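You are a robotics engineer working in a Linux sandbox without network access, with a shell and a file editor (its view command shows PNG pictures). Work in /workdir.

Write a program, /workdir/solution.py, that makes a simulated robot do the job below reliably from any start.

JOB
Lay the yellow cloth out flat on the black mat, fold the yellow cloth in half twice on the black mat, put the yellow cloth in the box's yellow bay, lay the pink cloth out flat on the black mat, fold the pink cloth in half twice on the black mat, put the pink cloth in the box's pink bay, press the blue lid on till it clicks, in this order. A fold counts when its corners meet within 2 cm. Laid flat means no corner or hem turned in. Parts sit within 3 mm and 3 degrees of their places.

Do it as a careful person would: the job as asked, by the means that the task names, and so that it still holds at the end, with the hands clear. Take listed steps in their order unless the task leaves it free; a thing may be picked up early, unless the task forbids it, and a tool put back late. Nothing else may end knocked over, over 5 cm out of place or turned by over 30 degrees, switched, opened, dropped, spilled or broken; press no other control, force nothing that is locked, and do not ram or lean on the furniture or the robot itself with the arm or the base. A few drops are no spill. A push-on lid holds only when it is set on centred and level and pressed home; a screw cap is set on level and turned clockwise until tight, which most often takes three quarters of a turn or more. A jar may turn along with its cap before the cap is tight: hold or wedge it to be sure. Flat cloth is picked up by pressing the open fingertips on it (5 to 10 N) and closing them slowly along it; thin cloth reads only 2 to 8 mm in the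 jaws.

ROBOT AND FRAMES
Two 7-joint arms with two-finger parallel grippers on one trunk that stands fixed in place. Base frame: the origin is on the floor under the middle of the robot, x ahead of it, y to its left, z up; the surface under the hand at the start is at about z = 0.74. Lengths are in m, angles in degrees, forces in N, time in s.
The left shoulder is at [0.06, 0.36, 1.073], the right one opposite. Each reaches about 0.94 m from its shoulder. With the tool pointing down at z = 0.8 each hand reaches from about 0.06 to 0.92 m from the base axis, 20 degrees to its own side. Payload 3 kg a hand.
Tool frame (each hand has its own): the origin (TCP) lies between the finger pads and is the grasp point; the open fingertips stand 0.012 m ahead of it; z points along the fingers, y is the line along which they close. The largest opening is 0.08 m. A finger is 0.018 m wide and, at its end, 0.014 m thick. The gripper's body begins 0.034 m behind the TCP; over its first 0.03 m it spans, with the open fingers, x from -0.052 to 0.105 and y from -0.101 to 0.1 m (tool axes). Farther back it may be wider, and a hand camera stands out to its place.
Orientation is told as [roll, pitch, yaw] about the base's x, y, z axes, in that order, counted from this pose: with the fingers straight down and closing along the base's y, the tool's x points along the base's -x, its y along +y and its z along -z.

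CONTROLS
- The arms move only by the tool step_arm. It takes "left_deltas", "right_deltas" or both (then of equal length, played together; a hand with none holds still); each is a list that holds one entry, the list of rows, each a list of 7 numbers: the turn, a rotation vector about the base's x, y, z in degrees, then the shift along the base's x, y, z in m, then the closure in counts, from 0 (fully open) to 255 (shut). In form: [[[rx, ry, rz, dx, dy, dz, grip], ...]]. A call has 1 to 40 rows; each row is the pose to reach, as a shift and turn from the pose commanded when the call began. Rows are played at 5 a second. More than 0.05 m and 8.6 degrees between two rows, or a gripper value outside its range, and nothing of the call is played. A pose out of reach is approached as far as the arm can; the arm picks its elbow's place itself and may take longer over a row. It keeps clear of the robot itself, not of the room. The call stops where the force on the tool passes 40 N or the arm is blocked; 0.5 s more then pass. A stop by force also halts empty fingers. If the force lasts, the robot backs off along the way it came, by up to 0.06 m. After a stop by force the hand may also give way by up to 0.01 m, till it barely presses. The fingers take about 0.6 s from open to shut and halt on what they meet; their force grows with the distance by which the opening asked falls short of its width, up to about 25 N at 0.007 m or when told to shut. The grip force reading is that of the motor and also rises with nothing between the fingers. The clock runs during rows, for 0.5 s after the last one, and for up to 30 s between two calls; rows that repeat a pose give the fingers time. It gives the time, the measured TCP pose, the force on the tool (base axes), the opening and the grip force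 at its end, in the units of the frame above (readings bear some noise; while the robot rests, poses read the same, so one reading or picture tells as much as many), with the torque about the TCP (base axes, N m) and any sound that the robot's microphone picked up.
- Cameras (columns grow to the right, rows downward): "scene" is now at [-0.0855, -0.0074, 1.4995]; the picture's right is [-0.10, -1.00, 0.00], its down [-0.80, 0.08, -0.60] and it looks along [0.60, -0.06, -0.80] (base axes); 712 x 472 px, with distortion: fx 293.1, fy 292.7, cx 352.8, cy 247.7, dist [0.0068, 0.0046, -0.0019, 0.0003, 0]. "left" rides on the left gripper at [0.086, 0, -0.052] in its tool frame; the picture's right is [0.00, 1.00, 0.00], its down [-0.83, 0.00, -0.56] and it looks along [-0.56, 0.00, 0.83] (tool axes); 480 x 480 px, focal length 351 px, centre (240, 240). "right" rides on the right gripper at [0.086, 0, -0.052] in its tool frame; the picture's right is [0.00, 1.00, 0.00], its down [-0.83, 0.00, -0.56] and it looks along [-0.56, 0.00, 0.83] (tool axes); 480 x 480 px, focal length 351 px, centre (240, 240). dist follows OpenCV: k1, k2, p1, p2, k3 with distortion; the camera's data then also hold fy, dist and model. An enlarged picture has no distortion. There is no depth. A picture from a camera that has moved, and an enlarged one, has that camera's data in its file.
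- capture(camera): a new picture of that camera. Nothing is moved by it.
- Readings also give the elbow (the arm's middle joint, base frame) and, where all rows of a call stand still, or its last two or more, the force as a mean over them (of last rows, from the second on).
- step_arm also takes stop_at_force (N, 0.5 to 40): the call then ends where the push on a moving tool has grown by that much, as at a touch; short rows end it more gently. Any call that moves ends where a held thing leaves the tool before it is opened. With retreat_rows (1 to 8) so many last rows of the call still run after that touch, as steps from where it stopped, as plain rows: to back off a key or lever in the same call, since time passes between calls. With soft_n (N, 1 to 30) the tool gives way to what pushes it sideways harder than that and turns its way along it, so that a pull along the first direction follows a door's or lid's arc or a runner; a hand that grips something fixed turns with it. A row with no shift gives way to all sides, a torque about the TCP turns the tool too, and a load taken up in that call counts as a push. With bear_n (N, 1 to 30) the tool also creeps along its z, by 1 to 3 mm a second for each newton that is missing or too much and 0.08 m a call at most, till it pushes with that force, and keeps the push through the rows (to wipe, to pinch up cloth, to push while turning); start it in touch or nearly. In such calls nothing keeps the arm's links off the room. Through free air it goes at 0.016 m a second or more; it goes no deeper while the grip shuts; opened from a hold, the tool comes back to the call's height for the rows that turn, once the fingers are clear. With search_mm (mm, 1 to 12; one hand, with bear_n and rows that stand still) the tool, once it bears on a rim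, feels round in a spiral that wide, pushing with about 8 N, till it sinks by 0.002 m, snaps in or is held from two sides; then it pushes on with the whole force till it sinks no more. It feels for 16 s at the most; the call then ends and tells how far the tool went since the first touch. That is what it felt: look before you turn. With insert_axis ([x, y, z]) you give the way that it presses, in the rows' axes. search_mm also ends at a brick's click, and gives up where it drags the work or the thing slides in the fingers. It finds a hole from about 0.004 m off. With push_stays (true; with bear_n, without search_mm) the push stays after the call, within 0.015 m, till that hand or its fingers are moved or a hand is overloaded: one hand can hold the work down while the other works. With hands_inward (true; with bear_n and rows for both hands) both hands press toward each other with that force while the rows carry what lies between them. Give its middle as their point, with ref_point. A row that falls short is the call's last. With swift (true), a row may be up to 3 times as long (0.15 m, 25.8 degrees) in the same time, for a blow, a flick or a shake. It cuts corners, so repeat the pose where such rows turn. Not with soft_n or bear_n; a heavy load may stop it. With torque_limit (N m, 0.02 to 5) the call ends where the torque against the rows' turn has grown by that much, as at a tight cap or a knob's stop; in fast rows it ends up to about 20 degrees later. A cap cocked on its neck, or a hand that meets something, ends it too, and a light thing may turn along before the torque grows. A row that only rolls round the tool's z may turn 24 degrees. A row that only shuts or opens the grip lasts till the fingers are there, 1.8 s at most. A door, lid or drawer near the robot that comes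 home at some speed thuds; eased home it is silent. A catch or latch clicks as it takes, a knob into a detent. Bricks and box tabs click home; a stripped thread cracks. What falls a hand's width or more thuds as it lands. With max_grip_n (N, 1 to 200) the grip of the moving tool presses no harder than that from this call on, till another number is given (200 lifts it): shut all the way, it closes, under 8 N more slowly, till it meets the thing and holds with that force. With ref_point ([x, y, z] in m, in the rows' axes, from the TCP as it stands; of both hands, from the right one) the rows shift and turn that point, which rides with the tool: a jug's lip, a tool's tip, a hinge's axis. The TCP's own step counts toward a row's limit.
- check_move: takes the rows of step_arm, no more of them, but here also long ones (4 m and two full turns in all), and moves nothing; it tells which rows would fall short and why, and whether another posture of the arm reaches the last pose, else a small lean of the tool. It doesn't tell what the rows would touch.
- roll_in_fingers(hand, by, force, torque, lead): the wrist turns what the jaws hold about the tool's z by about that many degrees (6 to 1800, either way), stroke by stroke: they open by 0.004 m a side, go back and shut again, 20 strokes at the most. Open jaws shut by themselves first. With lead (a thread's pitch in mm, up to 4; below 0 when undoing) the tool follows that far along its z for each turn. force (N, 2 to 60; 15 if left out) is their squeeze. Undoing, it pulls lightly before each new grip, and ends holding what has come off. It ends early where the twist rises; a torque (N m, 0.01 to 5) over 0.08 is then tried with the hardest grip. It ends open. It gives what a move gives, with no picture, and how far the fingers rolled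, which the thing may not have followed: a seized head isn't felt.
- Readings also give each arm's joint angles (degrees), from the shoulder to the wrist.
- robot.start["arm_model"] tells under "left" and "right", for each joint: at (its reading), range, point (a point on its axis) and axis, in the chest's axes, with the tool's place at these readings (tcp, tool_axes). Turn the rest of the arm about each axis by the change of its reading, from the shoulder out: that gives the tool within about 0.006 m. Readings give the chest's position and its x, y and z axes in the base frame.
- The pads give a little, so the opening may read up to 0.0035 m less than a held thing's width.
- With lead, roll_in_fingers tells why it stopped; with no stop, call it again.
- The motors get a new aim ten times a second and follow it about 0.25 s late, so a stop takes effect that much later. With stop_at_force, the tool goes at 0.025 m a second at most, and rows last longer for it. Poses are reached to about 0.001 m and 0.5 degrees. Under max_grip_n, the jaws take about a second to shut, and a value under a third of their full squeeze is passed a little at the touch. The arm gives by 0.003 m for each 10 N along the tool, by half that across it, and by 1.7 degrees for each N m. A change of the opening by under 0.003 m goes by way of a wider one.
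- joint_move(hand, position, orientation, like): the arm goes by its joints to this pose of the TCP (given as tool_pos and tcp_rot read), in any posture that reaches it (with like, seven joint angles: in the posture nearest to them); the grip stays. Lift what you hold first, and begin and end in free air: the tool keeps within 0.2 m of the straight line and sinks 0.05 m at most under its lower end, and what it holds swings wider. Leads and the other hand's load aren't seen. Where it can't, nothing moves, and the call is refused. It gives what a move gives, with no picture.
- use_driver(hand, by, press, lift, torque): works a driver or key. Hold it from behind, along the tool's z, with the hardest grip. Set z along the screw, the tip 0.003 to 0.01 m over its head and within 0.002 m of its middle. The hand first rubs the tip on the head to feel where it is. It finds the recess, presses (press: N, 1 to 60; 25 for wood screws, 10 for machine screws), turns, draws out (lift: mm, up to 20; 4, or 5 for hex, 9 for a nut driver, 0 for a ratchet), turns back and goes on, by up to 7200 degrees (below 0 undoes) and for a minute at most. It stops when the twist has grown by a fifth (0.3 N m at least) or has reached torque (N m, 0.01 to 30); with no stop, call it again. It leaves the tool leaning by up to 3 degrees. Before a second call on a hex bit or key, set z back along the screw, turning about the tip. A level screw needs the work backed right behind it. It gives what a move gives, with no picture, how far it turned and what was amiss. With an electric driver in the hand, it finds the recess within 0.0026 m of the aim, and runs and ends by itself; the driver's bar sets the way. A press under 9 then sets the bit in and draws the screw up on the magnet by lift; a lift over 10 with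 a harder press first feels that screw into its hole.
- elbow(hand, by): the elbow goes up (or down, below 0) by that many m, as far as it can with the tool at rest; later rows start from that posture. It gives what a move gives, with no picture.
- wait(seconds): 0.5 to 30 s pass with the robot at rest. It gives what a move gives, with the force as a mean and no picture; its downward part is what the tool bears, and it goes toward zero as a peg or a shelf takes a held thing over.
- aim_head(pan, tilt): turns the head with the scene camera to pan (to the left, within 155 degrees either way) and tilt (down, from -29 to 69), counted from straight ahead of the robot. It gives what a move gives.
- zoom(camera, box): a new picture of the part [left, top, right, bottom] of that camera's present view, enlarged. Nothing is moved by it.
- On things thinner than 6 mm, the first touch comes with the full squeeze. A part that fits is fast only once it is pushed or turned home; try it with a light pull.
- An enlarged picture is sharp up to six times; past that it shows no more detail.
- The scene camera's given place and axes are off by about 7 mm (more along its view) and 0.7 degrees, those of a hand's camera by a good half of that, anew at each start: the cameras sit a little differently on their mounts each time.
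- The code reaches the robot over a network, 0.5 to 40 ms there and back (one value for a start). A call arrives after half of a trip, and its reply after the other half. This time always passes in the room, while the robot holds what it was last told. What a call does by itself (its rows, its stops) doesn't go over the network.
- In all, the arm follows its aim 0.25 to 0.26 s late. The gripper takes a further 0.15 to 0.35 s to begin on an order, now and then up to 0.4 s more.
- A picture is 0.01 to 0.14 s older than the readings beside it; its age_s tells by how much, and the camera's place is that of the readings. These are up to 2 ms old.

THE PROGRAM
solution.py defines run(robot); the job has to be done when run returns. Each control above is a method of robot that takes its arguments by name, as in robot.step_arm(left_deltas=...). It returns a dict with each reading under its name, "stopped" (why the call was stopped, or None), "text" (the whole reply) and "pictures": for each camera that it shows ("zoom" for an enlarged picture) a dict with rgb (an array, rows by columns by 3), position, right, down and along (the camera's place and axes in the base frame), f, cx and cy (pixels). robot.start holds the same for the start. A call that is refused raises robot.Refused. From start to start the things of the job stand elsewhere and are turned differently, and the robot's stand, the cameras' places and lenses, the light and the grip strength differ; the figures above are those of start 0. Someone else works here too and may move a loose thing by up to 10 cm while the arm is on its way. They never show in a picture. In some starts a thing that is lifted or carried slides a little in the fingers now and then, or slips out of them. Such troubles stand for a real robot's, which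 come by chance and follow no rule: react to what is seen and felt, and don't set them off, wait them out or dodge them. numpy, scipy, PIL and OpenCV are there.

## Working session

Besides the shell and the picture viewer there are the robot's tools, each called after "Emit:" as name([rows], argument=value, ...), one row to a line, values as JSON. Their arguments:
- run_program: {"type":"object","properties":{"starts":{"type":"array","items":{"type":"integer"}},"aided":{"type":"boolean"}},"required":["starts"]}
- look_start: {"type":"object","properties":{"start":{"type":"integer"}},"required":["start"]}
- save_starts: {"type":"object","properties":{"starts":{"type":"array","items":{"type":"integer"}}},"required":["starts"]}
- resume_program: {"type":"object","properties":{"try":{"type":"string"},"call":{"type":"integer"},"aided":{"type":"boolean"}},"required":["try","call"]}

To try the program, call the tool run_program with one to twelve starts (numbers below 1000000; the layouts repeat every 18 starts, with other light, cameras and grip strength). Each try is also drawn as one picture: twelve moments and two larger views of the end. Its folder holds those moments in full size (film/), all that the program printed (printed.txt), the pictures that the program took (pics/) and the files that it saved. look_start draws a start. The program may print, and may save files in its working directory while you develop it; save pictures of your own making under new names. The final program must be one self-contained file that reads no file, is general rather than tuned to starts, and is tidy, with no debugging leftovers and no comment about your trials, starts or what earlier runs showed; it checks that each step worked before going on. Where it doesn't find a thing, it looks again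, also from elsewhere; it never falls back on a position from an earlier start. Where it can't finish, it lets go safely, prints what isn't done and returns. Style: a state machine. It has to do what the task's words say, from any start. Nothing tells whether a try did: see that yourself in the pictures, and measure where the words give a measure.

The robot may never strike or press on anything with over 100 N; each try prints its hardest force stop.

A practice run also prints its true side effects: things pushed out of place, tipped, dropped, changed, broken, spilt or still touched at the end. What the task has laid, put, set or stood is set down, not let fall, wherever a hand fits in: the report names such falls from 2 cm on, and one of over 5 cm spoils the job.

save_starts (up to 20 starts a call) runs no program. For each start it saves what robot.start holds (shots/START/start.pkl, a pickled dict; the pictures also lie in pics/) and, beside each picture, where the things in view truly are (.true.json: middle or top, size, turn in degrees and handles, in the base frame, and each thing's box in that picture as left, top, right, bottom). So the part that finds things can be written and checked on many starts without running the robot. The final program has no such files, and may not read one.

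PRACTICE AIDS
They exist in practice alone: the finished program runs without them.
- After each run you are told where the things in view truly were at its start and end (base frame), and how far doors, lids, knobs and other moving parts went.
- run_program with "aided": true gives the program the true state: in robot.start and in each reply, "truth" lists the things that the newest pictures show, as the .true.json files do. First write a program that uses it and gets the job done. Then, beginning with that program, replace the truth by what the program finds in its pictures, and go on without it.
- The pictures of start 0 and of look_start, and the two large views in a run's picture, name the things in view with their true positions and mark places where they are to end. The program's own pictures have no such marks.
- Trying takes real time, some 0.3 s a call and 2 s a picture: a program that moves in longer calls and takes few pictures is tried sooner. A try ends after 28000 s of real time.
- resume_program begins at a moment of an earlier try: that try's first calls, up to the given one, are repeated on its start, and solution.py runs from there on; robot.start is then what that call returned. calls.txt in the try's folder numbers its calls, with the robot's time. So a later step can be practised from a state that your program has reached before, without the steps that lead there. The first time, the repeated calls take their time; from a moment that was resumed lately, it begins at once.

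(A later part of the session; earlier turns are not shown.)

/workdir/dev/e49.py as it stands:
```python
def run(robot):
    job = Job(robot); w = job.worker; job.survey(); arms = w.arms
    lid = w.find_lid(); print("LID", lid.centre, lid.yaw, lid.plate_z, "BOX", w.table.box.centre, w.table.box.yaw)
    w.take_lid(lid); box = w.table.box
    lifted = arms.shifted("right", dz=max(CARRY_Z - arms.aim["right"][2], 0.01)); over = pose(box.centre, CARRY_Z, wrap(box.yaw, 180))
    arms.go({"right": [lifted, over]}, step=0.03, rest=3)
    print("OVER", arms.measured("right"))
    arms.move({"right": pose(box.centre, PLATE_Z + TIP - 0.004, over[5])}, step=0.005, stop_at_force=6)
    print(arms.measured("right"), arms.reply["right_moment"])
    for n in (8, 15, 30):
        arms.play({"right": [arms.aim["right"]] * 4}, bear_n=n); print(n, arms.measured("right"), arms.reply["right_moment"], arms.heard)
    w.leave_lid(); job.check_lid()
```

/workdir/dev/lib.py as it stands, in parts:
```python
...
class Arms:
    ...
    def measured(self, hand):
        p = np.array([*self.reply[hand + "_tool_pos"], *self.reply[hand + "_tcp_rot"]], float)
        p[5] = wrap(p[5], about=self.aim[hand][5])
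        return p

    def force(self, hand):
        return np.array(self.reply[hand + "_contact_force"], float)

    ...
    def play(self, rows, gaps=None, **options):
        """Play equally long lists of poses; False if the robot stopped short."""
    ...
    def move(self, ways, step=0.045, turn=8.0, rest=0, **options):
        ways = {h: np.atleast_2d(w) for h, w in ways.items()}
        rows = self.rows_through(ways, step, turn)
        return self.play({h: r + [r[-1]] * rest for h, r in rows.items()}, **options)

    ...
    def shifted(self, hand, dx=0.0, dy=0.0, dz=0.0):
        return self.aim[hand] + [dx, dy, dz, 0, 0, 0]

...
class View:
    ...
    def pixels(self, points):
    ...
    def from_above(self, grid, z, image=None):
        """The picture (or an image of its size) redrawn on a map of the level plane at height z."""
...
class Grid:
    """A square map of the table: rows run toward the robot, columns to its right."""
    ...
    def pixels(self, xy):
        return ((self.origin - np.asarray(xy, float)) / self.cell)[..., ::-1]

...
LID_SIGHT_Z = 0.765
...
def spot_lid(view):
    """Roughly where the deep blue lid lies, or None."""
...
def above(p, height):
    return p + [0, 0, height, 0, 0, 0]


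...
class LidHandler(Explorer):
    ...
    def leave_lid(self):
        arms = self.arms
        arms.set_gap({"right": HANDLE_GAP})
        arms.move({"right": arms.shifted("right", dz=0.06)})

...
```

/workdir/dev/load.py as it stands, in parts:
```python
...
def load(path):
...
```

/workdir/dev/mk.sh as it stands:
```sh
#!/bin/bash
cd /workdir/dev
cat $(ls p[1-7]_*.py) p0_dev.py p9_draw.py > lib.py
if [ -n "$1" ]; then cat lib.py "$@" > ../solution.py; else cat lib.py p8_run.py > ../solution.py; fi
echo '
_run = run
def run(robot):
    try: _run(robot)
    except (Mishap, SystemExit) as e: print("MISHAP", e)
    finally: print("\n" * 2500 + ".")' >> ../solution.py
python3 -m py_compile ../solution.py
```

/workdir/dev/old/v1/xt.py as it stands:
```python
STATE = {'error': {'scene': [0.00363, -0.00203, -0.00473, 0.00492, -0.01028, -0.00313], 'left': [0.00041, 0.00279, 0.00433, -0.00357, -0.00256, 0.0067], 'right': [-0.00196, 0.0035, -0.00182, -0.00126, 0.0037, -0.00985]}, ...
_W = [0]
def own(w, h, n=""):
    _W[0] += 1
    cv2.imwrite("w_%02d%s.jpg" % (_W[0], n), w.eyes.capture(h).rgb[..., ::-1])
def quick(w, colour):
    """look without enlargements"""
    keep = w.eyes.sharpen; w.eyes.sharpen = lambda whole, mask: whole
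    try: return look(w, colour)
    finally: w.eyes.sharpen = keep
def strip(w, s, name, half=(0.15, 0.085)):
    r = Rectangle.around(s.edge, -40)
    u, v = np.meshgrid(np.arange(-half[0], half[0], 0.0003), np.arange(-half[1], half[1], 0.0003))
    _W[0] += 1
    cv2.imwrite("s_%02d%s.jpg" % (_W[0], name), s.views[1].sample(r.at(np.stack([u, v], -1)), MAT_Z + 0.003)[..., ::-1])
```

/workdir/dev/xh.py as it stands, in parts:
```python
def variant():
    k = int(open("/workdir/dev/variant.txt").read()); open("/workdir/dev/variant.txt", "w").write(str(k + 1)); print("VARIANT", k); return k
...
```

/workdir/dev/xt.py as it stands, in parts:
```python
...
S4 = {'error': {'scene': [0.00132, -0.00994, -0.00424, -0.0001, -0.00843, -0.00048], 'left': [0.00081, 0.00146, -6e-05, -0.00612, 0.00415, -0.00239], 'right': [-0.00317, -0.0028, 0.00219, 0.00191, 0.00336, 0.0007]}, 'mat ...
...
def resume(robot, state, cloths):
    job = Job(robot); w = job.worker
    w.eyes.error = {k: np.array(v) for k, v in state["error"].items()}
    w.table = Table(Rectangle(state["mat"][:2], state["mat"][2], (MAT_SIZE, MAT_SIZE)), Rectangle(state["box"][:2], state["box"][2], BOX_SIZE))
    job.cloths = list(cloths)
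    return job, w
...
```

Emit:
run_program(starts=[0,4])

```text
start 0: the program ran to its end; ended at 41 s after 42 calls; force stops 0; side effects: none; picture: runs/109_start0/film.png
truly, at the start (base frame, m): yellow cloth middle [0.38, 0.386, 0.761]; black mat top [0.445, 0.02, 0.742], turned -90.0 degrees; box's yellow bay top [0.367, -0.255, 0.744], turned -90.0 degrees; pink cloth middle [0.594, 0.35, 0.757]; box's pink bay top [0.542, -0.255, 0.744], turned -90.0 degrees; blue lid middle [0.491, -0.479, 0.757], turned -87.0 degrees; grey wipe box middle [0.455, -0.255, 0.76], turned -90.0 degrees; folded work t-shirt middle [0.475, 0.678, 0.769], turned -89.0 degrees; folded work t-shirt middle [0.471, 0.668, 0.749], turned -91.0 degrees
truly, at the end (base frame, m): yellow cloth middle [0.38, 0.386, 0.761]; black mat top [0.445, 0.02, 0.742], turned -90.0 degrees; box's yellow bay top [0.367, -0.255, 0.744], turned -90.0 degrees; pink cloth middle [0.594, 0.35, 0.757]; box's pink bay top [0.542, -0.255, 0.744], turned -90.0 degrees; blue lid middle [0.491, -0.479, 0.757], turned -87.0 degrees; yellow knob middle [0.465, -0.665, 0.749], turned -160.0 degrees; grey wipe box middle [0.455, -0.255, 0.76], turned -90.0 degrees; folded work t-shirt middle [0.475, 0.678, 0.769], turned -89.0 degrees; ring nut middle [0.39, -0.675, 0.744], turned -90.0 degrees; folded work t-shirt middle [0.471, 0.668, 0.749], turned -91.0 degrees; blue knob middle [0.465, -0.717, 0.749], turned -110.0 degrees; dimmer board middle [0.565, -0.745, 0.764], turned -86.0 degrees; ring nut middle [0.39, -0.722, 0.744], turned -90.0 degrees; red knob middle [0.465, -0.769, 0.749], turned -50.0 degrees; thumb nut middle [0.325, -0.71, 0.746], turned -90.0 degrees




















































































































































































































































































































































































































































































































































































































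













































































































































































































































































































































































































































































































































































































































































































































































































































































































































































































































































































































































































































































































































































































































































































































































































































































































































































































































































































































































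.

start 4: the program ran to its end; ended at 46 s after 37 calls; force stops 0; side effects: none; picture: runs/109_start4/film.png
truly, at the start (base frame, m): yellow cloth middle [0.571, 0.36, 0.76]; black mat top [0.645, 0.07, 0.742], turned -90.0 degrees; box's yellow bay top [0.567, -0.205, 0.744], turned -90.0 degrees; pink cloth middle [0.795, 0.372, 0.757]; box's pink bay top [0.742, -0.205, 0.744], turned -90.0 degrees; blue lid middle [0.743, -0.412, 0.757], turned -85.0 degrees; grey wipe box middle [0.655, -0.205, 0.76], turned -90.0 degrees
truly, at the end (base frame, m): yellow cloth middle [0.571, 0.36, 0.76]; black mat top [0.645, 0.07, 0.742], turned -90.0 degrees; box's yellow bay top [0.568, -0.205, 0.744], turned -90.0 degrees; pink cloth middle [0.795, 0.372, 0.757]; box's pink bay top [0.743, -0.205, 0.744], turned -90.0 degrees; blue lid middle [0.655, -0.206, 0.792], turned -90.0 degrees; thumb nut middle [0.525, -0.66, 0.746], turned -90.0 degrees; ring nut middle [0.59, -0.625, 0.744], turned -90.0 degrees; ring nut middle [0.59, -0.672, 0.744], turned -90.0 degrees; yellow knob middle [0.665, -0.615, 0.749], turned -160.0 degrees; thumb nut middle [0.525, -0.72, 0.746], turned -90.0 degrees; ring nut middle [0.59, -0.719, 0.744], turned -90.0 degrees; blue knob middle [0.665, -0.667, 0.749], turned -110.0 degrees




























































































































































































































































































































































































































































































































































































































































































































































































































































































































































































































































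





































































































































































































































































































































































































































































































































































































































































































































































































































































































































































































































































































































































































































































































































































































































































































































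.
```

```bash
cd /workdir/runs; for d in $(ls | tail -2); do echo $d; grep -v '^ *$\|^saved\|^spot\|RESTORE\|^calib\|^lies' $d/printed.txt | sed 's/L .*R \[/R [/; s/e\[.*\] {/{/' | tail -20 | cut -c1-230; grep '^LID' $d/printed.txt; tail -12 $d/calls.txt | cut -c1-100; done
```

```text
109_start0
   . t=2.0 r1 R [0.448, -0.479, 1.08] [0, 0, 0] F[0, -1, 0] w0.0801 g0 {'swift': True} 
   . t=4.4 r5 R [0.401, -0.149, 1.055] [-3, -2, 90] F[-1, 1, 0] w0.0801 g0 {'swift': True} 
   . t=6.8 r8 R [0.458, -0.097, 1.033] [25, 37, 0] F[0, 0, -1] w0.0801 g0 {'swift': True} 
   . t=9.5 r12 R [0.45, -0.482, 1.08] [0, 0, 0] F[0, -1, -1] w0.0801 g0 {'swift': True} 
   . t=13.1 r16 R [0.504, -0.264, 1.049] [0, 34, 0] F[-1, 0, 0] w0.0801 g0 {'swift': True} 
outline [0.455, -0.2543] -0.5256 [0.3471, 0.1723] [24, 24, 24, 23]
   . t=17.0 r22 R [0.447, -0.482, 1.081] [0, 0, 0] F[0, 0, 1] w0.0801 g0 {'swift': True} 
   . t=18.7 r23 R [0.515, -0.471, 1.034] [0, 34, 2] F[0, 0, 0] w0.0801 g0 {'swift': True} 
   . t=20.3 r25 R [0.45, -0.48, 1.083] [0, 0, 0] F[-1, 0, 0] w0.0801 g0 {'swift': True} 
   . t=22.3 r27 R [0.45, -0.481, 1.083] [0, 0, 0] F[0, 0, 0] w0.0801 g0 {'swift': True} 
   . t=24.4 r28 R [0.503, -0.418, 1.115] [12, 28, 0] F[0, 1, -1] w0.0801 g0 {'swift': True} 
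   . t=26.5 r30 R [0.451, -0.479, 1.079] [0, 0, 0] F[0, -1, 1] w0.0801 g0 {'swift': True} 
   . t=28.3 r31 R [0.451, -0.479, 1.079] [0, 0, 0] F[-1, 1, 0] w0.0801 g0 {'swift': True} 
   . t=30.8 r33 R [0.702, -0.414, 1.123] [11, 21, 0] F[0, 1, 1] w0.0801 g0 {'swift': True} 
   . t=33.4 r35 R [0.449, -0.476, 1.078] [0, 0, 0] F[-1, 0, 0] w0.0801 g0 {'swift': True} 
   . t=37.2 r38 R [0.512, -0.465, 1.034] [0, 34, 2] F[-1, -1, 0] w0.0801 g0 {'swift': True} 
MISHAP the lid is not in sight
.
31 30.8 s capture
32 33.4 s step_arm
33 34.8 s aim_head
34 34.8 s capture
35 37.2 s step_arm
36 37.2 s capture
37 39.0 s aim_head
38 39.0 s capture
39 39.1 s capture
40 40.6 s aim_head
41 40.6 s capture
42 40.8 s capture
109_start4
OVER [ 0.655  -0.2053  0.82    0.2     0.3     0.3   ]
   . t=35.5 r34 R [0.655, -0.206, 0.802] [0, 0, 0] F[0, 0, -1] w0.0200 g26 {'stop_at_force': 6} STOP:stopped in row 6 (right hand): the force on the tool changed by as much as was asked; the commanded pose now lies on the row's li
[ 6.55400000e-01 -2.05500000e-01  8.01800000e-01  0.00000000e+00
  4.00000000e-01 -1.42108547e-14] [-0.01, -0.01, -0.01]
   . t=36.8 r35 R [0.655, -0.206, 0.802] [0, 0, 0] F[-1, 0, 5] w0.0200 g27 {'bear_n': 8} 
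8 [ 6.55300000e-01 -2.05500000e-01  8.01600000e-01  0.00000000e+00
  3.00000000e-01 -1.42108547e-14] [-0.01, -0.33, -0.03] 
   . t=38.2 r36 R [0.655, -0.206, 0.802] [0, 0, 0] F[-4, 0, 14] w0.0200 g27 {'bear_n': 15} 
15 [ 6.55400000e-01 -2.05500000e-01  8.01600000e-01  0.00000000e+00
  2.00000000e-01 -1.42108547e-14] [-0.14, 0.28, -0.12] 
   . t=39.5 r38 R [0.656, -0.205, 0.802] [0, 0, 0] F[-9, -1, 28] w0.0200 g27 {'bear_n': 30} 
30 [ 6.55900000e-01 -2.05400000e-01  8.01500000e-01  1.00000000e-01
  0.00000000e+00 -1.42108547e-14] [-0.08, 0.15, -0.05] 
   . t=41.1 r39 R [0.657, -0.206, 0.801] [0, 0, 0] F[0, -1, 0] w0.0602 g0 e[0.3, -0.27, 1.29]  
   . t=42.1 r39 R [0.654, -0.206, 0.847] [0, 0, 0] F[1, 0, 0] w0.0602 g0 e[0.27, -0.28, 1.31]  
   . t=43.8 r40 R [0.682, -0.21, 1.035] [1, 31, 0] F[0, -1, 0] w0.0800 g0 {'swift': True} 
outline [0.6565, -0.2062] 0.1534 [0.3653, 0.184] [24, 24, 24, 24]
lid off [0.0004, -0.0007] 0.0561 0.7831
   . t=46.4 r42 R [0.452, -0.481, 1.078] [0, 0, 0] F[0, 0, 1] w0.0800 g0 {'swift': True} 
.
LID [ 0.74358033 -0.41323531] 5.14691005596741 0.749871428293705 BOX [ 0.65507198 -0.20584046] 0.09723199943640241
26 28.9 s step_arm
27 30.6 s step_arm
28 33.8 s step_arm
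29 35.5 s step_arm
30 36.8 s step_arm
31 38.2 s step_arm
32 39.5 s step_arm
33 41.1 s step_arm
34 42.1 s step_arm
35 43.8 s step_arm
36 43.8 s capture
37 46.4 s step_arm
```

```bash
cd /workdir/dev; rm -f m.png; ls ../runs/109_start0/ ../runs/109_start0/pics | head -60; grep -v '^ *$' ../runs/109_start4/printed.txt | sed 's/L .*R \[/R [/; s/e\[.*\] {/{/' | sed -n 18,27p | cut -c1-150; cat load.py; cat > t9.py <<'EOF'
from load import *
import glob
ims=[]
for f in sorted(glob.glob("../runs/109_start0/*_lid.pkl"))[:1]:
    v=load(f)["whole"]; ims.append(v.rgb); g=spot_lid(v); print(g and (g.centre,g.yaw,g.size))
    grid = Grid((0.55, -0.25), 0.55, 0.003)
    top=v.from_above(grid, LID_SIGHT_Z)
    hsv = cv2.cvtColor(cv2.GaussianBlur(top, (5, 5), 0), cv2.COLOR_RGB2HSV_FULL); hue = hsv[..., 0] * 360.0 / 256
    print(hsv[tuple(grid.pixels(np.array([0.55,-0.479])).astype(int)[::-1])], hue[tuple(grid.pixels(np.array([0.55,-0.479])).astype(int)[::-1])])
    ims.append(cv2.resize(top,(480,480)))
cv2.imwrite("m.png", np.hstack(ims)[...,::-1])
EOF
python3 t9.py
```

```text
../runs/109_start0/:
01_box.pkl
02_lid.pkl
03_lid.pkl
04_lid.pkl
05_lid.pkl
calls.txt
film
film.png
pics
printed.txt
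solution.py

../runs/109_start0/pics:
000_left.json
000_left.png
000_right.json
000_right.png
000_scene.json
000_scene.png
002_scene.json
002_scene.png
003_scene.json
003_scene.png
004_zoom.json
004_zoom.png
006_left.json
006_left.png
007_right.json
007_right.png
009_left.json
009_left.png
010_right.json
010_right.png
013_scene.json
013_scene.png
015_right.json
015_right.png
016_zoom.json
016_zoom.png
019_scene.json
019_scene.png
021_right.json
021_right.png
023_left.json
023_left.png
026_left.json
026_left.png
028_right.json
028_right.png
030_left.json
030_left.png
033_left.json
033_left.png
035_right.json
035_right.png
039_scene.json
039_scene.png
041_right.json
041_right.png
   . t=23.5 r25 R [0.743, -0.411, 0.885] [0, 0, 5] F[0, 0, 0] w0.0600 g0 {'swift': True} 
lies_at [0.5985, 0.6096, 0.6013, 0.605, 0.6051, 0.5823, 0.4822, 0.506, 0.5101] [-0.001, -0.001, -0.001, -0.0015, -0.002, -0.002, -0.003, -0.003, -0.00
saved 03_hover real 26
   . t=24.6 r27 R [0.744, -0.414, 0.806] [0, 0, 5] F[0, -1, 0] w0.0600 g0 e[0.34, -0.35, 1.24]  
   . t=26.4 r28 R [0.744, -0.413, 0.77] [0, 0, 5] F[0, 0, 0] w0.0600 g0 {'stop_at_force': 3} 
   . t=28.2 r28 R [0.744, -0.413, 0.762] [0, 0, 5] F[0, -1, 0] w0.0600 g0 {'stop_at_force': 3} STOP:stopped in row 6 (right hand): the force on the to
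   . t=28.9 r29 R [0.744, -0.412, 0.765] [0, 0, 5] F[0, -1, 0] w0.0600 g0 e[0.35, -0.35, 1.22]  
   . t=30.6 r30 R [0.744, -0.412, 0.765] [0, 0, 5] F[0, 0, 0] w0.0200 g27 e[0.35, -0.35, 1.22]  
   . t=33.8 r33 R [0.655, -0.205, 0.82] [0, 0, 0] F[1, 0, -3] w0.0200 g27 e[0.29, -0.28, 1.29]  
OVER [ 0.655  -0.2053  0.82    0.2     0.3     0.3   ]
import pickle, cv2, numpy as np
import lib
def load(path):
    def back(o):
        if isinstance(o, tuple) and len(o) == 2 and o[0] == 'View':
            v = lib.View.__new__(lib.View); v.__dict__.update(o[1]); v.rgb = cv2.imdecode(v.rgb, 1); return v
        if isinstance(o, tuple) and len(o) == 2 and o[0] == 'Rect':
            v = lib.Rectangle.__new__(lib.Rectangle); v.__dict__.update(o[1]); return v
        if isinstance(o, (list, tuple)): return [back(i) for i in o]
        if isinstance(o, dict): return {k: back(v) for k, v in o.items()}
        return o
    return back(pickle.load(open(path, 'rb')))
def show(im, name='m'): cv2.imwrite(f'/workdir/dev/{name}.png', im[..., ::-1] if im.ndim == 3 else im)Traceback (most recent call last):
  File "/workdir/dev/t9.py", line 5, in <module>
    v=load(f)["whole"]; ims.append(v.rgb); g=spot_lid(v); print(g and (g.centre,g.yaw,g.size))
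                                             ^^^^^^^^
NameError: name 'spot_lid' is not defined
```

View /workdir/dev/m.png

```text
The path /workdir/dev/m.png does not exist. Please provide a valid path.
```

```bash
cd /workdir/dev; sed -i '1a from lib import *' t9.py; python3 t9.py; cat > e50.py <<'EOF'
def run(robot):
    job, w = resume(robot, S4, []); arms = w.arms; k = variant(); h = "right"
    def rep(n): print(n, arms.measured(h).round(4).tolist(), arms.force(h), arms.reply["right_moment"], repr(arms.heard), arms.reply.get("heard"), [x for x in arms.reply if x not in robot.start])
    if k == 0:
        arms.play({h: [arms.aim[h]] * 15}, bear_n=30); rep("long30")
        arms.play({h: [arms.aim[h]] * 10}, bear_n=30, soft_n=3); rep("soft")
        arms.move({h: arms.shifted(h, dz=-0.02)}, step=0.002, stop_at_force=38); rep("38")
        arms.play({h: [arms.aim[h]] * 6}, bear_n=30, search_mm=2); rep("search")
    w.leave_lid()
EOF
echo 0 > variant.txt; ./mk.sh p8_run.py xt.py xh.py e50.py
```

```text
None
[154 111 126] 216.5625
```

View /workdir/dev/m.png

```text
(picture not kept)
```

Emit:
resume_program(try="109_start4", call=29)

```text
start 4: the program ran to its end; ended at 51 s after 6 calls; force stops 1, the hardest at 40 N; side effects: none; picture: runs/110_start4/film.png
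truly, at the start (base frame, m): yellow cloth middle [0.571, 0.36, 0.76]; black mat top [0.645, 0.07, 0.742], turned -90.0 degrees; box's yellow bay top [0.567, -0.205, 0.744], turned -90.0 degrees; pink cloth middle [0.795, 0.372, 0.757]; box's pink bay top [0.742, -0.205, 0.744], turned -90.0 degrees; blue lid middle [0.743, -0.412, 0.757], turned -85.0 degrees; grey wipe box middle [0.655, -0.205, 0.76], turned -90.0 degrees
truly, at the end (base frame, m): yellow cloth middle [0.571, 0.36, 0.76]; black mat top [0.645, 0.07, 0.742], turned -90.0 degrees; pink cloth middle [0.795, 0.372, 0.757]; blue lid middle [0.653, -0.205, 0.791], turned -90.0 degrees; grey wipe box middle [0.653, -0.205, 0.76], turned -90.0 degrees; yellow knob middle [0.665, -0.615, 0.749], turned -160.0 degrees; ring nut middle [0.59, -0.625, 0.744], turned -90.0 degrees































































































































































































































































































































































































































































































































































































































































































































































































































































































































































































































































































































































































































































































































































































































































































































































































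


































































































































































































































































































































































































































































































































































































































































































































































































































































































































































































.
```

```bash
cd /workdir/runs; d=$(ls | tail -1); grep -v '^ *$' $d/printed.txt | sed 's/L .*R \[/R [/; s/e\[.*\] {/{/' | cut -c1-420
```

```text
VARIANT 0
   . t=38.5 r18 R [0.656, -0.205, 0.801] [0, 0, 0] F[-6, -2, 26] w0.0201 g27 {'bear_n': 30} 
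long30 [0.6564, -0.205, 0.8012, -0.5, -0.4, -0.1] [-6.3 -1.5 26.3] [-0.45, 0.02, -0.05] '' None ['left_mean force', 'right_mean force']
   . t=41.0 r19 R [0.656, -0.205, 0.801] [0, 0, 0] F[-2, 0, 26] w0.0201 g27 {'bear_n': 30, 'soft_n': 3} 
soft [0.6565, -0.2049, 0.8012, -0.5, -0.5, -0.1] [-2.4  0.3 26.4] [-0.45, 0.1, -0.1] '' None ['left_mean force', 'right_mean force']
   . t=42.2 r20 R [0.656, -0.205, 0.796] [0, 0, 0] F[-1, 0, 1] w0.0199 g27 {'stop_at_force': 38} STOP:stopped in row 4 (right hand): the force on the tool passed its limit at 40 N (the readings are from after the stop); the commanded pose is now the me heard: snap
38 [0.6564, -0.205, 0.7956, 0.1, -0.5, 0.0] [-1.   0.3  0.7] [-0.29, -0.15, -0.19] 'snap' snap ['heard', 'stops so far', 'stopped in row 4 (right hand)']
   . t=49.2 r26 R [0.654, -0.205, 0.796] [0, 0, 1] F[-1, -1, 0] w0.0199 g27 {'bear_n': 30, 'search_mm': 2} STOP:stopped in row 6 (right hand): it sank and bears again, or is held from two sides; the commanded pose is now the measured one the right tool went since the first touch: [-0.0024, -0.0002, 0.0]
search [0.654, -0.2053, 0.7956, 0.3, -0.4, 0.7] [-0.9 -1.   0.2] [-0.01, -0.03, -0.01] 'snap' None ['left_mean force', 'right_mean force', 'the right tool went since the first touch', 'stops so far', 'stopped in row 6 (right hand)']
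   . t=50.3 r26 R [0.655, -0.205, 0.796] [0, 0, 1] F[0, 1, 1] w0.0601 g0 e[0.3, -0.28, 1.28]  
   . t=51.2 r27 R [0.655, -0.205, 0.854] [0, 0, 1] F[0, 0, 0] w0.0600 g0 e[0.27, -0.28, 1.31]  
.
```

```bash
cd /workdir/dev; cat > e50.py <<'EOF'
def run(robot):
    job, w = resume(robot, S4, []); arms = w.arms; k = variant(); h = "right"
    def rep(n): print(n, arms.measured(h).round(4).tolist(), arms.force(h), arms.reply["right_moment"], repr(arms.heard))
    home = arms.aim[h].copy()
    for off in [[(0.005, 0, 0), (0, 0.005, 0), (0.003, 0, 0), (0, 0.003, 0), (0, 0, 2), (0.002, 0.002, 0), (0, 0, 0)], [(0, 0, 0)]][k]:
        p = home + [off[0], off[1], 0, 0, 0, off[2]]
        arms.move({h: above(p, -0.008)}); arms.move({h: above(p, -0.03)}, step=0.003, stop_at_force=5); rep("touch %s" % (off,))
        for _ in range(14):
            ok = arms.move({h: arms.shifted(h, dz=-0.001)}); print("   %.1f/%.4f" % (arms.force(h)[2], arms.measured(h)[2]), end="")
            if not ok or arms.heard or arms.force(h)[2] > (36 if k or not any(off) else 12): break
        print(); rep("end")
        if arms.heard: break
        arms.move({h: p})
    w.leave_lid()
EOF
echo 0 > variant.txt; ./mk.sh p8_run.py xt.py xh.py e50.py
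```

```text
(no output)
```

Emit:
resume_program(try="109_start4", call=28)

```text
start 4: the program ran to its end; ended at 99 s after 81 calls; force stops 0; side effects: none; picture: runs/111_start4/film.png
truly, at the start (base frame, m): yellow cloth middle [0.571, 0.36, 0.76]; black mat top [0.645, 0.07, 0.742], turned -90.0 degrees; box's yellow bay top [0.567, -0.205, 0.744], turned -90.0 degrees; pink cloth middle [0.795, 0.372, 0.757]; box's pink bay top [0.742, -0.205, 0.744], turned -90.0 degrees; blue lid middle [0.743, -0.412, 0.757], turned -85.0 degrees; grey wipe box middle [0.655, -0.205, 0.76], turned -90.0 degrees
truly, at the end (base frame, m): yellow cloth middle [0.571, 0.36, 0.76]; black mat top [0.645, 0.07, 0.742], turned -90.0 degrees; box's yellow bay top [0.568, -0.205, 0.744], turned -90.0 degrees; pink cloth middle [0.795, 0.372, 0.757]; blue lid middle [0.652, -0.207, 0.797], turned -90.0 degrees; grey wipe box middle [0.656, -0.205, 0.76], turned -90.0 degrees; yellow knob middle [0.665, -0.615, 0.749], turned -160.0 degrees; ring nut middle [0.59, -0.625, 0.744], turned -90.0 degrees





























































































































































































































































































































































































































































































































































































































































































































































































































































































































































































































































































































































































































































































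




































































































































































































































































































































































































































































































































































































































































































































































































































































































































































































































































































































































































































































































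.
```

```bash
cd /workdir/runs; d=$(ls | tail -1); grep -v '^ *$' $d/printed.txt | sed 's/   \. t=.*//' | tr -s '\n ' | tr '\n' ' ' | sed 's/touch/\ntouch/g' | cut -c1-600
```

```text
VARIANT 0 
touch (0.005, 0, 0) [0.6595, -0.2055, 0.8054, 0.0, 0.2, 0.0] [ 0. -0.2 -2.2] [0.05, 0.0, 0.02] ''  -1.6/0.8034  -1.8/0.8029  -1.0/0.8024  0.6/0.8021  1.7/0.8019  4.1/0.8019  7.1/0.8020  7.0/0.8020  10.7/0.8020  13.9/0.8019 end [0.6606, -0.2058, 0.8019, 0.0, 0.1, 0.0] [-2.8 2.6 13.9] [-0.04, 0.29, 0.01] '' 
touch (0, 0.005, 0) [0.6549, -0.2006, 0.8053, 0.0, 0.6, 0.0] [-0.2 0.5 -1.4] [-0.04, 0.0, 0.01] ''  0.4/0.8053  2.2/0.8052  6.2/0.8052  9.5/0.8052  9.2/0.8052  11.5/0.8052  11.1/0.8052  15.5/0.8051 end [0.6555, -0.201, 0.8051, 0.0, -0.2, -0.1] [-3.5 -0.5 15.5] [-0.09, 0.31, -0.04] '' 
touch (0.003, 0, 0) [0.6577, -0.2053, 0.8024, 0.0, -0.6, -0.1] [ 0.5 -0.4 -0.8] [0.06, -0.19, 0.07] ''  1.6/0.8017  1.9/0.8017  3.9/0.8017  8.6/0.8017  7.5/0.8017  12.2/0.8017 end [0.6582, -0.2052, 0.8017, 0.0, -0.4, -0.1] [-4.3 -1.7 12.2] [-0.05, -0.3, -0.03] '' 
touch (0, 0.003, 0) [0.655, -0.202, 0.8052, 0.0, 0.8, -0.1] [-0.3 0.7 -2.3] [-0.01, -0.02, 0.02] ''  1.2/0.8051  4.6/0.8051  7.6/0.8051  9.5/0.8051  9.2/0.8051  10.9/0.8050  15.3/0.8050 end [0.6556, -0.2024, 0.805, 0.1, 0.4, -0.1] [-4. -1.4 15.3] [-0.12, 0.27, -0.02] '' 
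touch (0, 0, 2) [0.6556, -0.2048, 0.805, 0.0, 0.1, 1.7] [-0.9 0.5 -1.7] [-0.02, -0.03, 0.02] ''  0.7/0.8051  2.3/0.8051  5.2/0.8051  5.8/0.8051  11.6/0.8051  12.8/0.8051 end [0.6544, -0.2054, 0.8051, 0.0, -0.3, 1.6] [-6.3 1.3 12.8] [-0.08, 0.3, -0.05] '' 
touch (0.002, 0.002, 0) [0.6577, -0.204, 0.8052, 0.0, -0.2, 0.3] [-0.4 -0.4 -0.7] [0.13, -0.21, 0.01] ''  2.7/0.8050  3.5/0.8050  6.1/0.8049  7.2/0.8049  10.3/0.8049  11.8/0.8049  14.1/0.8049 end [0.6573, -0.204, 0.8049, 0.0, -0.3, 0.3] [-3.3 -1. 14.1] [0.06, 0.2, -0.08] '' 
touch (0, 0, 0) [0.6537, -0.2053, 0.8052, 0.0, 0.0, -0.5] [ 0.4 0.7 -1.8] [-0.04, 0.0, 0.0] ''  1.1/0.8050  0.9/0.8050  5.7/0.8050  6.0/0.8050  7.8/0.8050  10.1/0.8050  11.5/0.8050  15.2/0.8050  15.5/0.8050  17.5/0.8049  23.0/0.8049  22.5/0.8049  23.2/0.8048  25.8/0.8048 end [0.6544, -0.2045, 0.8048, 0.0, 0.0, -0.6] [-5.3 -3.2 25.8] [-0.08, 0.18, 0.02] '' . 
```

```bash
cd /workdir/dev; sed -i 's/for _ in range(14):/for _ in range(30):/' e50.py; echo 1 > variant.txt; ./mk.sh p8_run.py xt.py xh.py e50.py
```

```text
(no output)
```

Emit:
resume_program(try="109_start4", call=28)

```text
start 4: the program ran to its end; ended at 57 s after 31 calls; force stops 0; side effects: none; picture: runs/112_start4/film.png
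truly, at the start (base frame, m): yellow cloth middle [0.571, 0.36, 0.76]; black mat top [0.645, 0.07, 0.742], turned -90.0 degrees; box's yellow bay top [0.567, -0.205, 0.744], turned -90.0 degrees; pink cloth middle [0.795, 0.372, 0.757]; box's pink bay top [0.742, -0.205, 0.744], turned -90.0 degrees; blue lid middle [0.743, -0.412, 0.757], turned -85.0 degrees; grey wipe box middle [0.655, -0.205, 0.76], turned -90.0 degrees
truly, at the end (base frame, m): yellow cloth middle [0.571, 0.36, 0.76]; black mat top [0.645, 0.07, 0.742], turned -90.0 degrees; box's yellow bay top [0.565, -0.206, 0.744], turned -90.0 degrees; pink cloth middle [0.795, 0.372, 0.757]; blue lid middle [0.652, -0.205, 0.792], turned -90.0 degrees; grey wipe box middle [0.652, -0.206, 0.76], turned -90.0 degrees; yellow knob middle [0.665, -0.615, 0.749], turned -160.0 degrees; ring nut middle [0.59, -0.625, 0.744], turned -90.0 degrees




























































































































































































































































































































































































































































































































































































































































































































































































































































































































































































































































































































































































































































































































































































































































































































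





































































































































































































































































































































































































































































































































































































































































































































































































































































































































































































































































.
```

```bash
cd /workdir/runs; d=$(ls | tail -1); grep -v '^ *$' $d/printed.txt | sed 's/   \. t=.*//' | tr -s '\n ' | tr '\n' ' ' | sed 's/touch/\ntouch/g' | cut -c1-700
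```

```text
VARIANT 1 
touch (0, 0, 0) [0.6547, -0.2057, 0.8055, 0.0, 0.1, -0.1] [ 0. -0.6 -1.8] [0.0, 0.01, -0.01] ''  2.0/0.8054  3.3/0.8054  5.3/0.8054  6.4/0.8054  8.4/0.8054  6.4/0.8029  6.8/0.8024  5.8/0.8021  8.5/0.8020  11.2/0.8020  13.4/0.8018  15.6/0.8017  17.6/0.8017  17.7/0.8017  21.6/0.8017  24.0/0.8017  25.5/0.8016  25.7/0.8016  29.1/0.8016  31.5/0.8014  28.4/0.7993  29.3/0.7993  31.2/0.7993  32.9/0.7993  34.4/0.7993  37.4/0.7992 end [0.657, -0.2051, 0.7992, -0.7, -0.5, -0.1] [-7.1 -1.8 37.4] [-0.58, 0.14, -0.04] '' . 
```

```bash
cd /workdir/dev; cat > e50.py <<'EOF'
def run(robot):
    job, w = resume(robot, S4, []); arms = w.arms; k = variant(); h = "right"
    home = arms.aim[h].copy()
    def rep(n): m = arms.measured(h); print("@", n, "d(%.1f %.1f) z%.4f" % (*(1000 * (m - home)[:2]), m[2]), m[3:].round(1), arms.force(h).round(), arms.reply["right_moment"], arms.heard)
    for off in [[(0, 0, 0), (0.002, 0.002, 0), (-0.002, -0.002, 0.5), (0.003, -0.002, -0.7)]][k]:
        p = home + [off[0], off[1], 0, 0, 0, off[2]]
        arms.move({h: above(p, -0.01)}); arms.move({h: above(p, -0.026)}, step=0.003, stop_at_force=3); rep("touch %s" % (off,))
        arms.play({h: [arms.aim[h]] * 3}, bear_n=5); rep("bear")
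        for dx, dy in ((-3, 0), (3, 0), (0, 0), (0, 3), (0, -3), (0, 0), (-3, 0), (3, 0), (0, 0)):
            if arms.measured(h)[2] < 0.7995: break
            goal = p + [dx / 1000, dy / 1000, 0, 0, 0, 0]; goal[2] = arms.aim[h][2]
            arms.move({h: goal}, step=0.0015, rest=1, bear_n=5); rep((dx, dy))
        if arms.measured(h)[2] < 0.7995: home[:2] = arms.measured(h)[:2]
        arms.move({h: arms.shifted(h, dz=0.02)}, step=0.01)
    arms.move({h: above(home, -0.026)}, step=0.003, stop_at_force=3); rep("last")
    for n in (10, 15, 20, 25, 30):
        arms.play({h: [arms.aim[h]] * 4}, bear_n=n); rep(n)
        if arms.heard: break
    w.leave_lid()
EOF
echo 0 > variant.txt; ./mk.sh p8_run.py xt.py xh.py e50.py
```

```text
(no output)
```

Emit:
resume_program(try="109_start4", call=28)

```text
start 4: the program ran to its end; ended at 102 s after 55 calls; force stops 0; side effects: none; picture: runs/113_start4/film.png
truly, at the start (base frame, m): yellow cloth middle [0.571, 0.36, 0.76]; black mat top [0.645, 0.07, 0.742], turned -90.0 degrees; box's yellow bay top [0.567, -0.205, 0.744], turned -90.0 degrees; pink cloth middle [0.795, 0.372, 0.757]; box's pink bay top [0.742, -0.205, 0.744], turned -90.0 degrees; blue lid middle [0.743, -0.412, 0.757], turned -85.0 degrees; grey wipe box middle [0.655, -0.205, 0.76], turned -90.0 degrees
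truly, at the end (base frame, m): yellow cloth middle [0.571, 0.36, 0.76]; black mat top [0.645, 0.07, 0.742], turned -90.0 degrees; pink cloth middle [0.795, 0.372, 0.757]; blue lid middle [0.659, -0.206, 0.797], turned -90.0 degrees; grey wipe box middle [0.652, -0.203, 0.76], turned -90.0 degrees; yellow knob middle [0.665, -0.615, 0.749], turned -160.0 degrees; ring nut middle [0.59, -0.625, 0.744], turned -90.0 degrees



















































































































































































































































































































































































































































































































































































































































































































































































































































































































































































































































































































































































































































































































































































































































































































































































































































































































































































































































































































































































































































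














































































































































































































































































































































































































































































































































.
```

```bash
cd /workdir/runs; d=$(ls | tail -1); grep '^@' $d/printed.txt | tr -s ' '
```

```text
@ touch (0, 0, 0) d(-0.6 -1.1) z0.8055 [ 0. 0.1 -0.1] [-0. -1. -2.] [0.0, 0.01, 0.0] 
@ bear d(-0.3 -1.0) z0.8054 [ 0. 0.1 -0.1] [-1. -0. 4.] [-0.11, -0.21, -0.12] 
@ (-3, 0) d(-2.8 -0.3) z0.8052 [ 0. 0.1 -0.1] [0. 1. 3.] [-0.09, -0.17, -0.13] 
@ (3, 0) d(1.7 0.0) z0.8002 [0. 0.3 0. ] [-4. -0. -1.] [0.01, -0.01, 0.01] 
@ (0, 0) d(1.3 0.0) z0.7997 [0. 0. 0.] [1. 0. 3.] [-0.01, -0.21, 0.01] 
@ (0, 3) d(1.0 0.6) z0.7994 [0. 0. 0.] [ 1. -5. 2.] [-0.01, -0.29, 0.07] 
@ touch (0.002, 0.002, 0) d(0.9 4.9) z0.8052 [ 0. 0.3 -0.1] [-2. -1. 1.] [-0.03, -0.37, -0.11] 
@ bear d(0.1 4.9) z0.8052 [ 0. 0.4 -0.1] [-1. -1. 5.] [-0.04, -0.05, 0.1] 
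@ (-3, 0) d(-0.5 2.6) z0.8052 [0. 0.5 0. ] [-1. 1. 3.] [-0.06, -0.11, 0.06] 
@ (3, 0) d(4.0 1.1) z0.8021 [ 0. 0. -0.1] [ 0. 1. -0.] [0.09, -0.22, 0.06] 
@ (0, 0) d(2.9 1.6) z0.8020 [ 0. 0.1 -0.1] [-0. -2. 6.] [0.0, 0.28, 0.07] 
@ (0, 3) d(2.4 2.4) z0.8017 [ 0. 0.3 -0.2] [ 2. -7. 3.] [0.01, 0.35, 0.09] 
@ (0, -3) d(1.8 2.3) z0.8019 [ 0. 0.3 -0.2] [ 1. -1. 4.] [-0.01, 0.29, -0.01] 
@ (0, 0) d(1.7 2.1) z0.8019 [ 0. 0.3 -0.1] [0. 1. 4.] [-0.04, 0.34, -0.07] 
@ (-3, 0) d(-0.8 1.7) z0.8016 [ 0. 0.3 -0.1] [0. 0. 3.] [-0.02, 0.3, 0.0] 
@ (3, 0) d(4.4 2.4) z0.8018 [ 0. 0.4 -0.1] [-2. 0. 4.] [0.02, 0.31, -0.02] 
@ (0, 0) d(2.2 1.7) z0.8019 [ 0. 0.1 -0.2] [1. 1. 3.] [0.0, 0.06, 0.04] 
@ touch (-0.002, -0.002, 0.5) d(-2.5 -2.2) z0.8053 [0. 0.2 0.4] [ 1. 0. -1.] [-0.15, 0.27, 0.02] 
@ bear d(-2.5 -2.1) z0.8053 [-0.1 0.1 0.4] [-2. -1. 4.] [0.03, 0.34, 0.1] 
@ (-3, 0) d(-3.9 -2.5) z0.8053 [ 0. -0.1 0.4] [ 1. -0. 6.] [0.11, 0.25, 0.15] 
@ (3, 0) d(0.6 -1.7) z0.8051 [0. 0.1 0.4] [-2. -1. 3.] [0.02, 0.01, -0.01] 
@ (0, 0) d(-0.9 -1.9) z0.8049 [-0.2 0.2 0.3] [ 2. -0. 4.] [-0.21, 0.27, -0.05] 
@ (0, 3) d(-1.7 -1.0) z0.8044 [-0.4 0.3 0.2] [ 5. -1. 2.] [-0.25, 0.13, -0.24] 
@ (0, -3) d(-2.2 -1.7) z0.8044 [-0.1 0.2 0.1] [3. 2. 5.] [-0.4, 0.01, -0.33] 
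@ (0, 0) d(-2.3 -2.1) z0.8046 [0.2 0.2 0.3] [2. 3. 5.] [-0.48, 0.12, -0.47] 
@ (-3, 0) d(-3.8 -3.1) z0.8045 [0.2 0.2 0.6] [6. 1. 4.] [-0.22, 0.29, -0.37] 
@ (3, 0) d(-3.2 -2.2) z0.8038 [-0.3 0.2 0.7] [-4. 0. 2.] [-0.32, -0.29, -0.2] 
@ (0, 0) d(-3.0 -2.1) z0.8040 [-0.1 0.2 0.6] [-8. -1. 5.] [-0.45, 0.09, -0.09] 
@ touch (0.003, -0.002, -0.7) d(6.2 -1.9) z0.8053 [ 0.4 0.2 -0.9] [ 0. 0. -2.] [-0.01, -0.01, 0.01] 
@ bear d(6.2 -2.0) z0.8050 [ 0.4 0.1 -0.9] [-1. 0. 3.] [-0.38, 0.21, -0.1] 
@ (-3, 0) d(-0.1 -2.1) z0.8052 [ 0.2 0.3 -0.7] [1. 0. 4.] [-0.23, 0.26, -0.06] 
@ (3, 0) d(5.2 -2.3) z0.8052 [ 0.2 0.5 -0.9] [-2. -0. 3.] [-0.01, -0.32, 0.02] 
@ (0, 0) d(3.8 -2.6) z0.8050 [ 0.1 0.3 -0.8] [ 1. -0. 3.] [-0.18, 0.36, -0.03] 
@ (0, 3) d(2.5 0.9) z0.8050 [-0.3 0. -0.4] [-0. -2. 5.] [-0.23, 0.19, 0.08] 
@ (0, -3) d(3.0 -3.1) z0.8049 [ 0.1 0.2 -1.4] [1. 2. 3.] [-0.2, 0.3, -0.2] 
@ (0, 0) d(3.0 -3.0) z0.8049 [ 0.1 0.3 -1.2] [-0. 0. 3.] [-0.03, 0.01, -0.45] 
@ (-3, 0) d(0.7 -1.9) z0.8051 [ 0.1 0.2 -0.8] [2. 1. 3.] [-0.09, 0.21, -0.29] 
@ (3, 0) d(4.7 -1.7) z0.8051 [ 0. 0.3 -0.7] [-1. 1. 2.] [-0.02, 0.1, -0.31] 
@ (0, 0) d(4.6 -1.8) z0.8051 [ 0.1 0.3 -0.7] [1. 3. 5.] [-0.12, 0.24, -0.24] 
@ last d(1.8 -1.4) z0.8051 [ 0. -0.1 0.3] [ 0. -0. -1.] [0.02, -0.04, 0.01] 
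@ 10 d(2.2 -1.2) z0.8047 [-0.1 -0.1 0.3] [-0. -2. 6.] [-0.07, 0.09, 0.0] 
@ 15 d(2.3 -1.2) z0.8047 [ 0. -0.2 0.2] [-4. -2. 13.] [-0.08, 0.19, -0.01] 
@ 20 d(2.7 -1.1) z0.8050 [ 0. -0.2 0.2] [-5. -2. 17.] [-0.07, 0.23, -0.04] 
@ 25 d(3.0 -1.1) z0.8049 [ 0.1 -0.4 0.2] [-8. -2. 23.] [-0.04, 0.18, -0.03] 
@ 30 d(3.3 -0.8) z0.8047 [ 0.1 -0.6 0.2] [-10. -2. 29.] [-0.09, 0.11, -0.05] 
```

```bash
cd /workdir/dev; cat > e50.py <<'EOF'
def run(robot):
    job, w = resume(robot, S4, []); arms = w.arms; k = variant(); h = "right"
    home = arms.aim[h].copy()
    def rep(n): m = arms.measured(h); print("@", n, "d(%.1f %.1f) depth %.1f" % (*(1000 * (m - home)[:2]), 1000 * (0.8053 - m[2])), m[3:].round(1), arms.force(h).round(), arms.reply["right_moment"], arms.heard, "t", arms.reply["time_s"])
    def lower():
        arms.move({h: arms.shifted(h, dz=-0.014)}, step=0.002, stop_at_force=3.5)
        return 0.8053 - arms.measured(h)[2]
    for off in [[(0.003, 0, 0), (0.002, 0.002, 0), (-0.002, -0.002, 0.3), (-0.003, 0.001, -0.4)], [(0.002, -0.001, 0.5), (0, 0.002, -0.3), (-0.002, 0, 0.3), (0, 0, 0)]][k]:
        p = home + [off[0], off[1], 0, 0, 0, off[2]]; print("@ ----", off)
        for dy, dyaw in [(y, a) for a in (0, 0.4, -0.4) for y in (0, 1.2, -1.2, 2.4, -2.4)]:
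            q = p + [0, dy / 1000, 0, 0, 0, dyaw]; q[2] = 0.8085
            arms.move({h: [arms.shifted(h, dz=0.8085 - arms.aim[h][2]), q]}); depth = lower(); rep((dy, dyaw))
            if depth > 0.0016: break
        for dx in (-0.003, 0.006, -0.007, 0.008):
            if depth > 0.0046 or depth < 0.0016: break
            m = arms.measured(h); up = m + [0, 0, 0.0018, 0, 0, 0]
            arms.move({h: [up, up + [dx, 0, 0, 0, 0, 0]]}, step=0.002); rep("  moved %s" % dx); depth = lower(); rep("  low")
        if depth > 0.0046: home[:2] = arms.measured(h)[:2]; home[5] = arms.measured(h)[5]
        else: break
    for n in (10, 15, 20, 25, 30):
        arms.play({h: [arms.aim[h]] * 4}, bear_n=n); rep(n)
        if arms.heard: break
    w.leave_lid()
EOF
echo 0 > variant.txt; ./mk.sh p8_run.py xt.py xh.py e50.py
```

```text
(no output)
```

Emit:
resume_program(try="109_start4", call=28)

```text
start 4: the program ran to its end; ended at 54 s after 15 calls; force stops 0; side effects: wipe box is still touched; picture: runs/114_start4/film.png
truly, at the start (base frame, m): yellow cloth middle [0.571, 0.36, 0.76]; black mat top [0.645, 0.07, 0.742], turned -90.0 degrees; box's yellow bay top [0.567, -0.205, 0.744], turned -90.0 degrees; pink cloth middle [0.795, 0.372, 0.757]; box's pink bay top [0.742, -0.205, 0.744], turned -90.0 degrees; blue lid middle [0.743, -0.412, 0.757], turned -85.0 degrees; grey wipe box middle [0.655, -0.205, 0.76], turned -90.0 degrees
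truly, at the end (base frame, m): yellow cloth middle [0.571, 0.36, 0.76]; black mat top [0.645, 0.07, 0.742], turned -90.0 degrees; box's yellow bay top [0.562, -0.182, 0.756], turned -90.0 degrees; pink cloth middle [0.795, 0.372, 0.757]; box's pink bay top [0.737, -0.182, 0.756], turned -90.0 degrees; blue lid middle [0.746, -0.45, 0.757], turned -82.0 degrees; grey wipe box middle [0.649, -0.18, 0.771], turned -90.0 degrees; yellow knob middle [0.665, -0.615, 0.749], turned -160.0 degrees; ring nut middle [0.59, -0.625, 0.744], turned -90.0 degrees; blue knob middle [0.665, -0.667, 0.749], turned -110.0 degrees; ring nut middle [0.59, -0.672, 0.744], turned -90.0 degrees; thumb nut middle [0.525, -0.66, 0.746], turned -90.0 degrees; dimmer board middle [0.765, -0.695, 0.764], turned -86.0 degrees; red knob middle [0.665, -0.719, 0.749], turned -50.0 degrees





















































































































































































































































































































































































































































































































































































































































































































































































































































































































































































































































































































































































































































































































































































































































































































































































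












































































































































































































































































































































































































































































































































































































































































































































































































































































































































































































.
```

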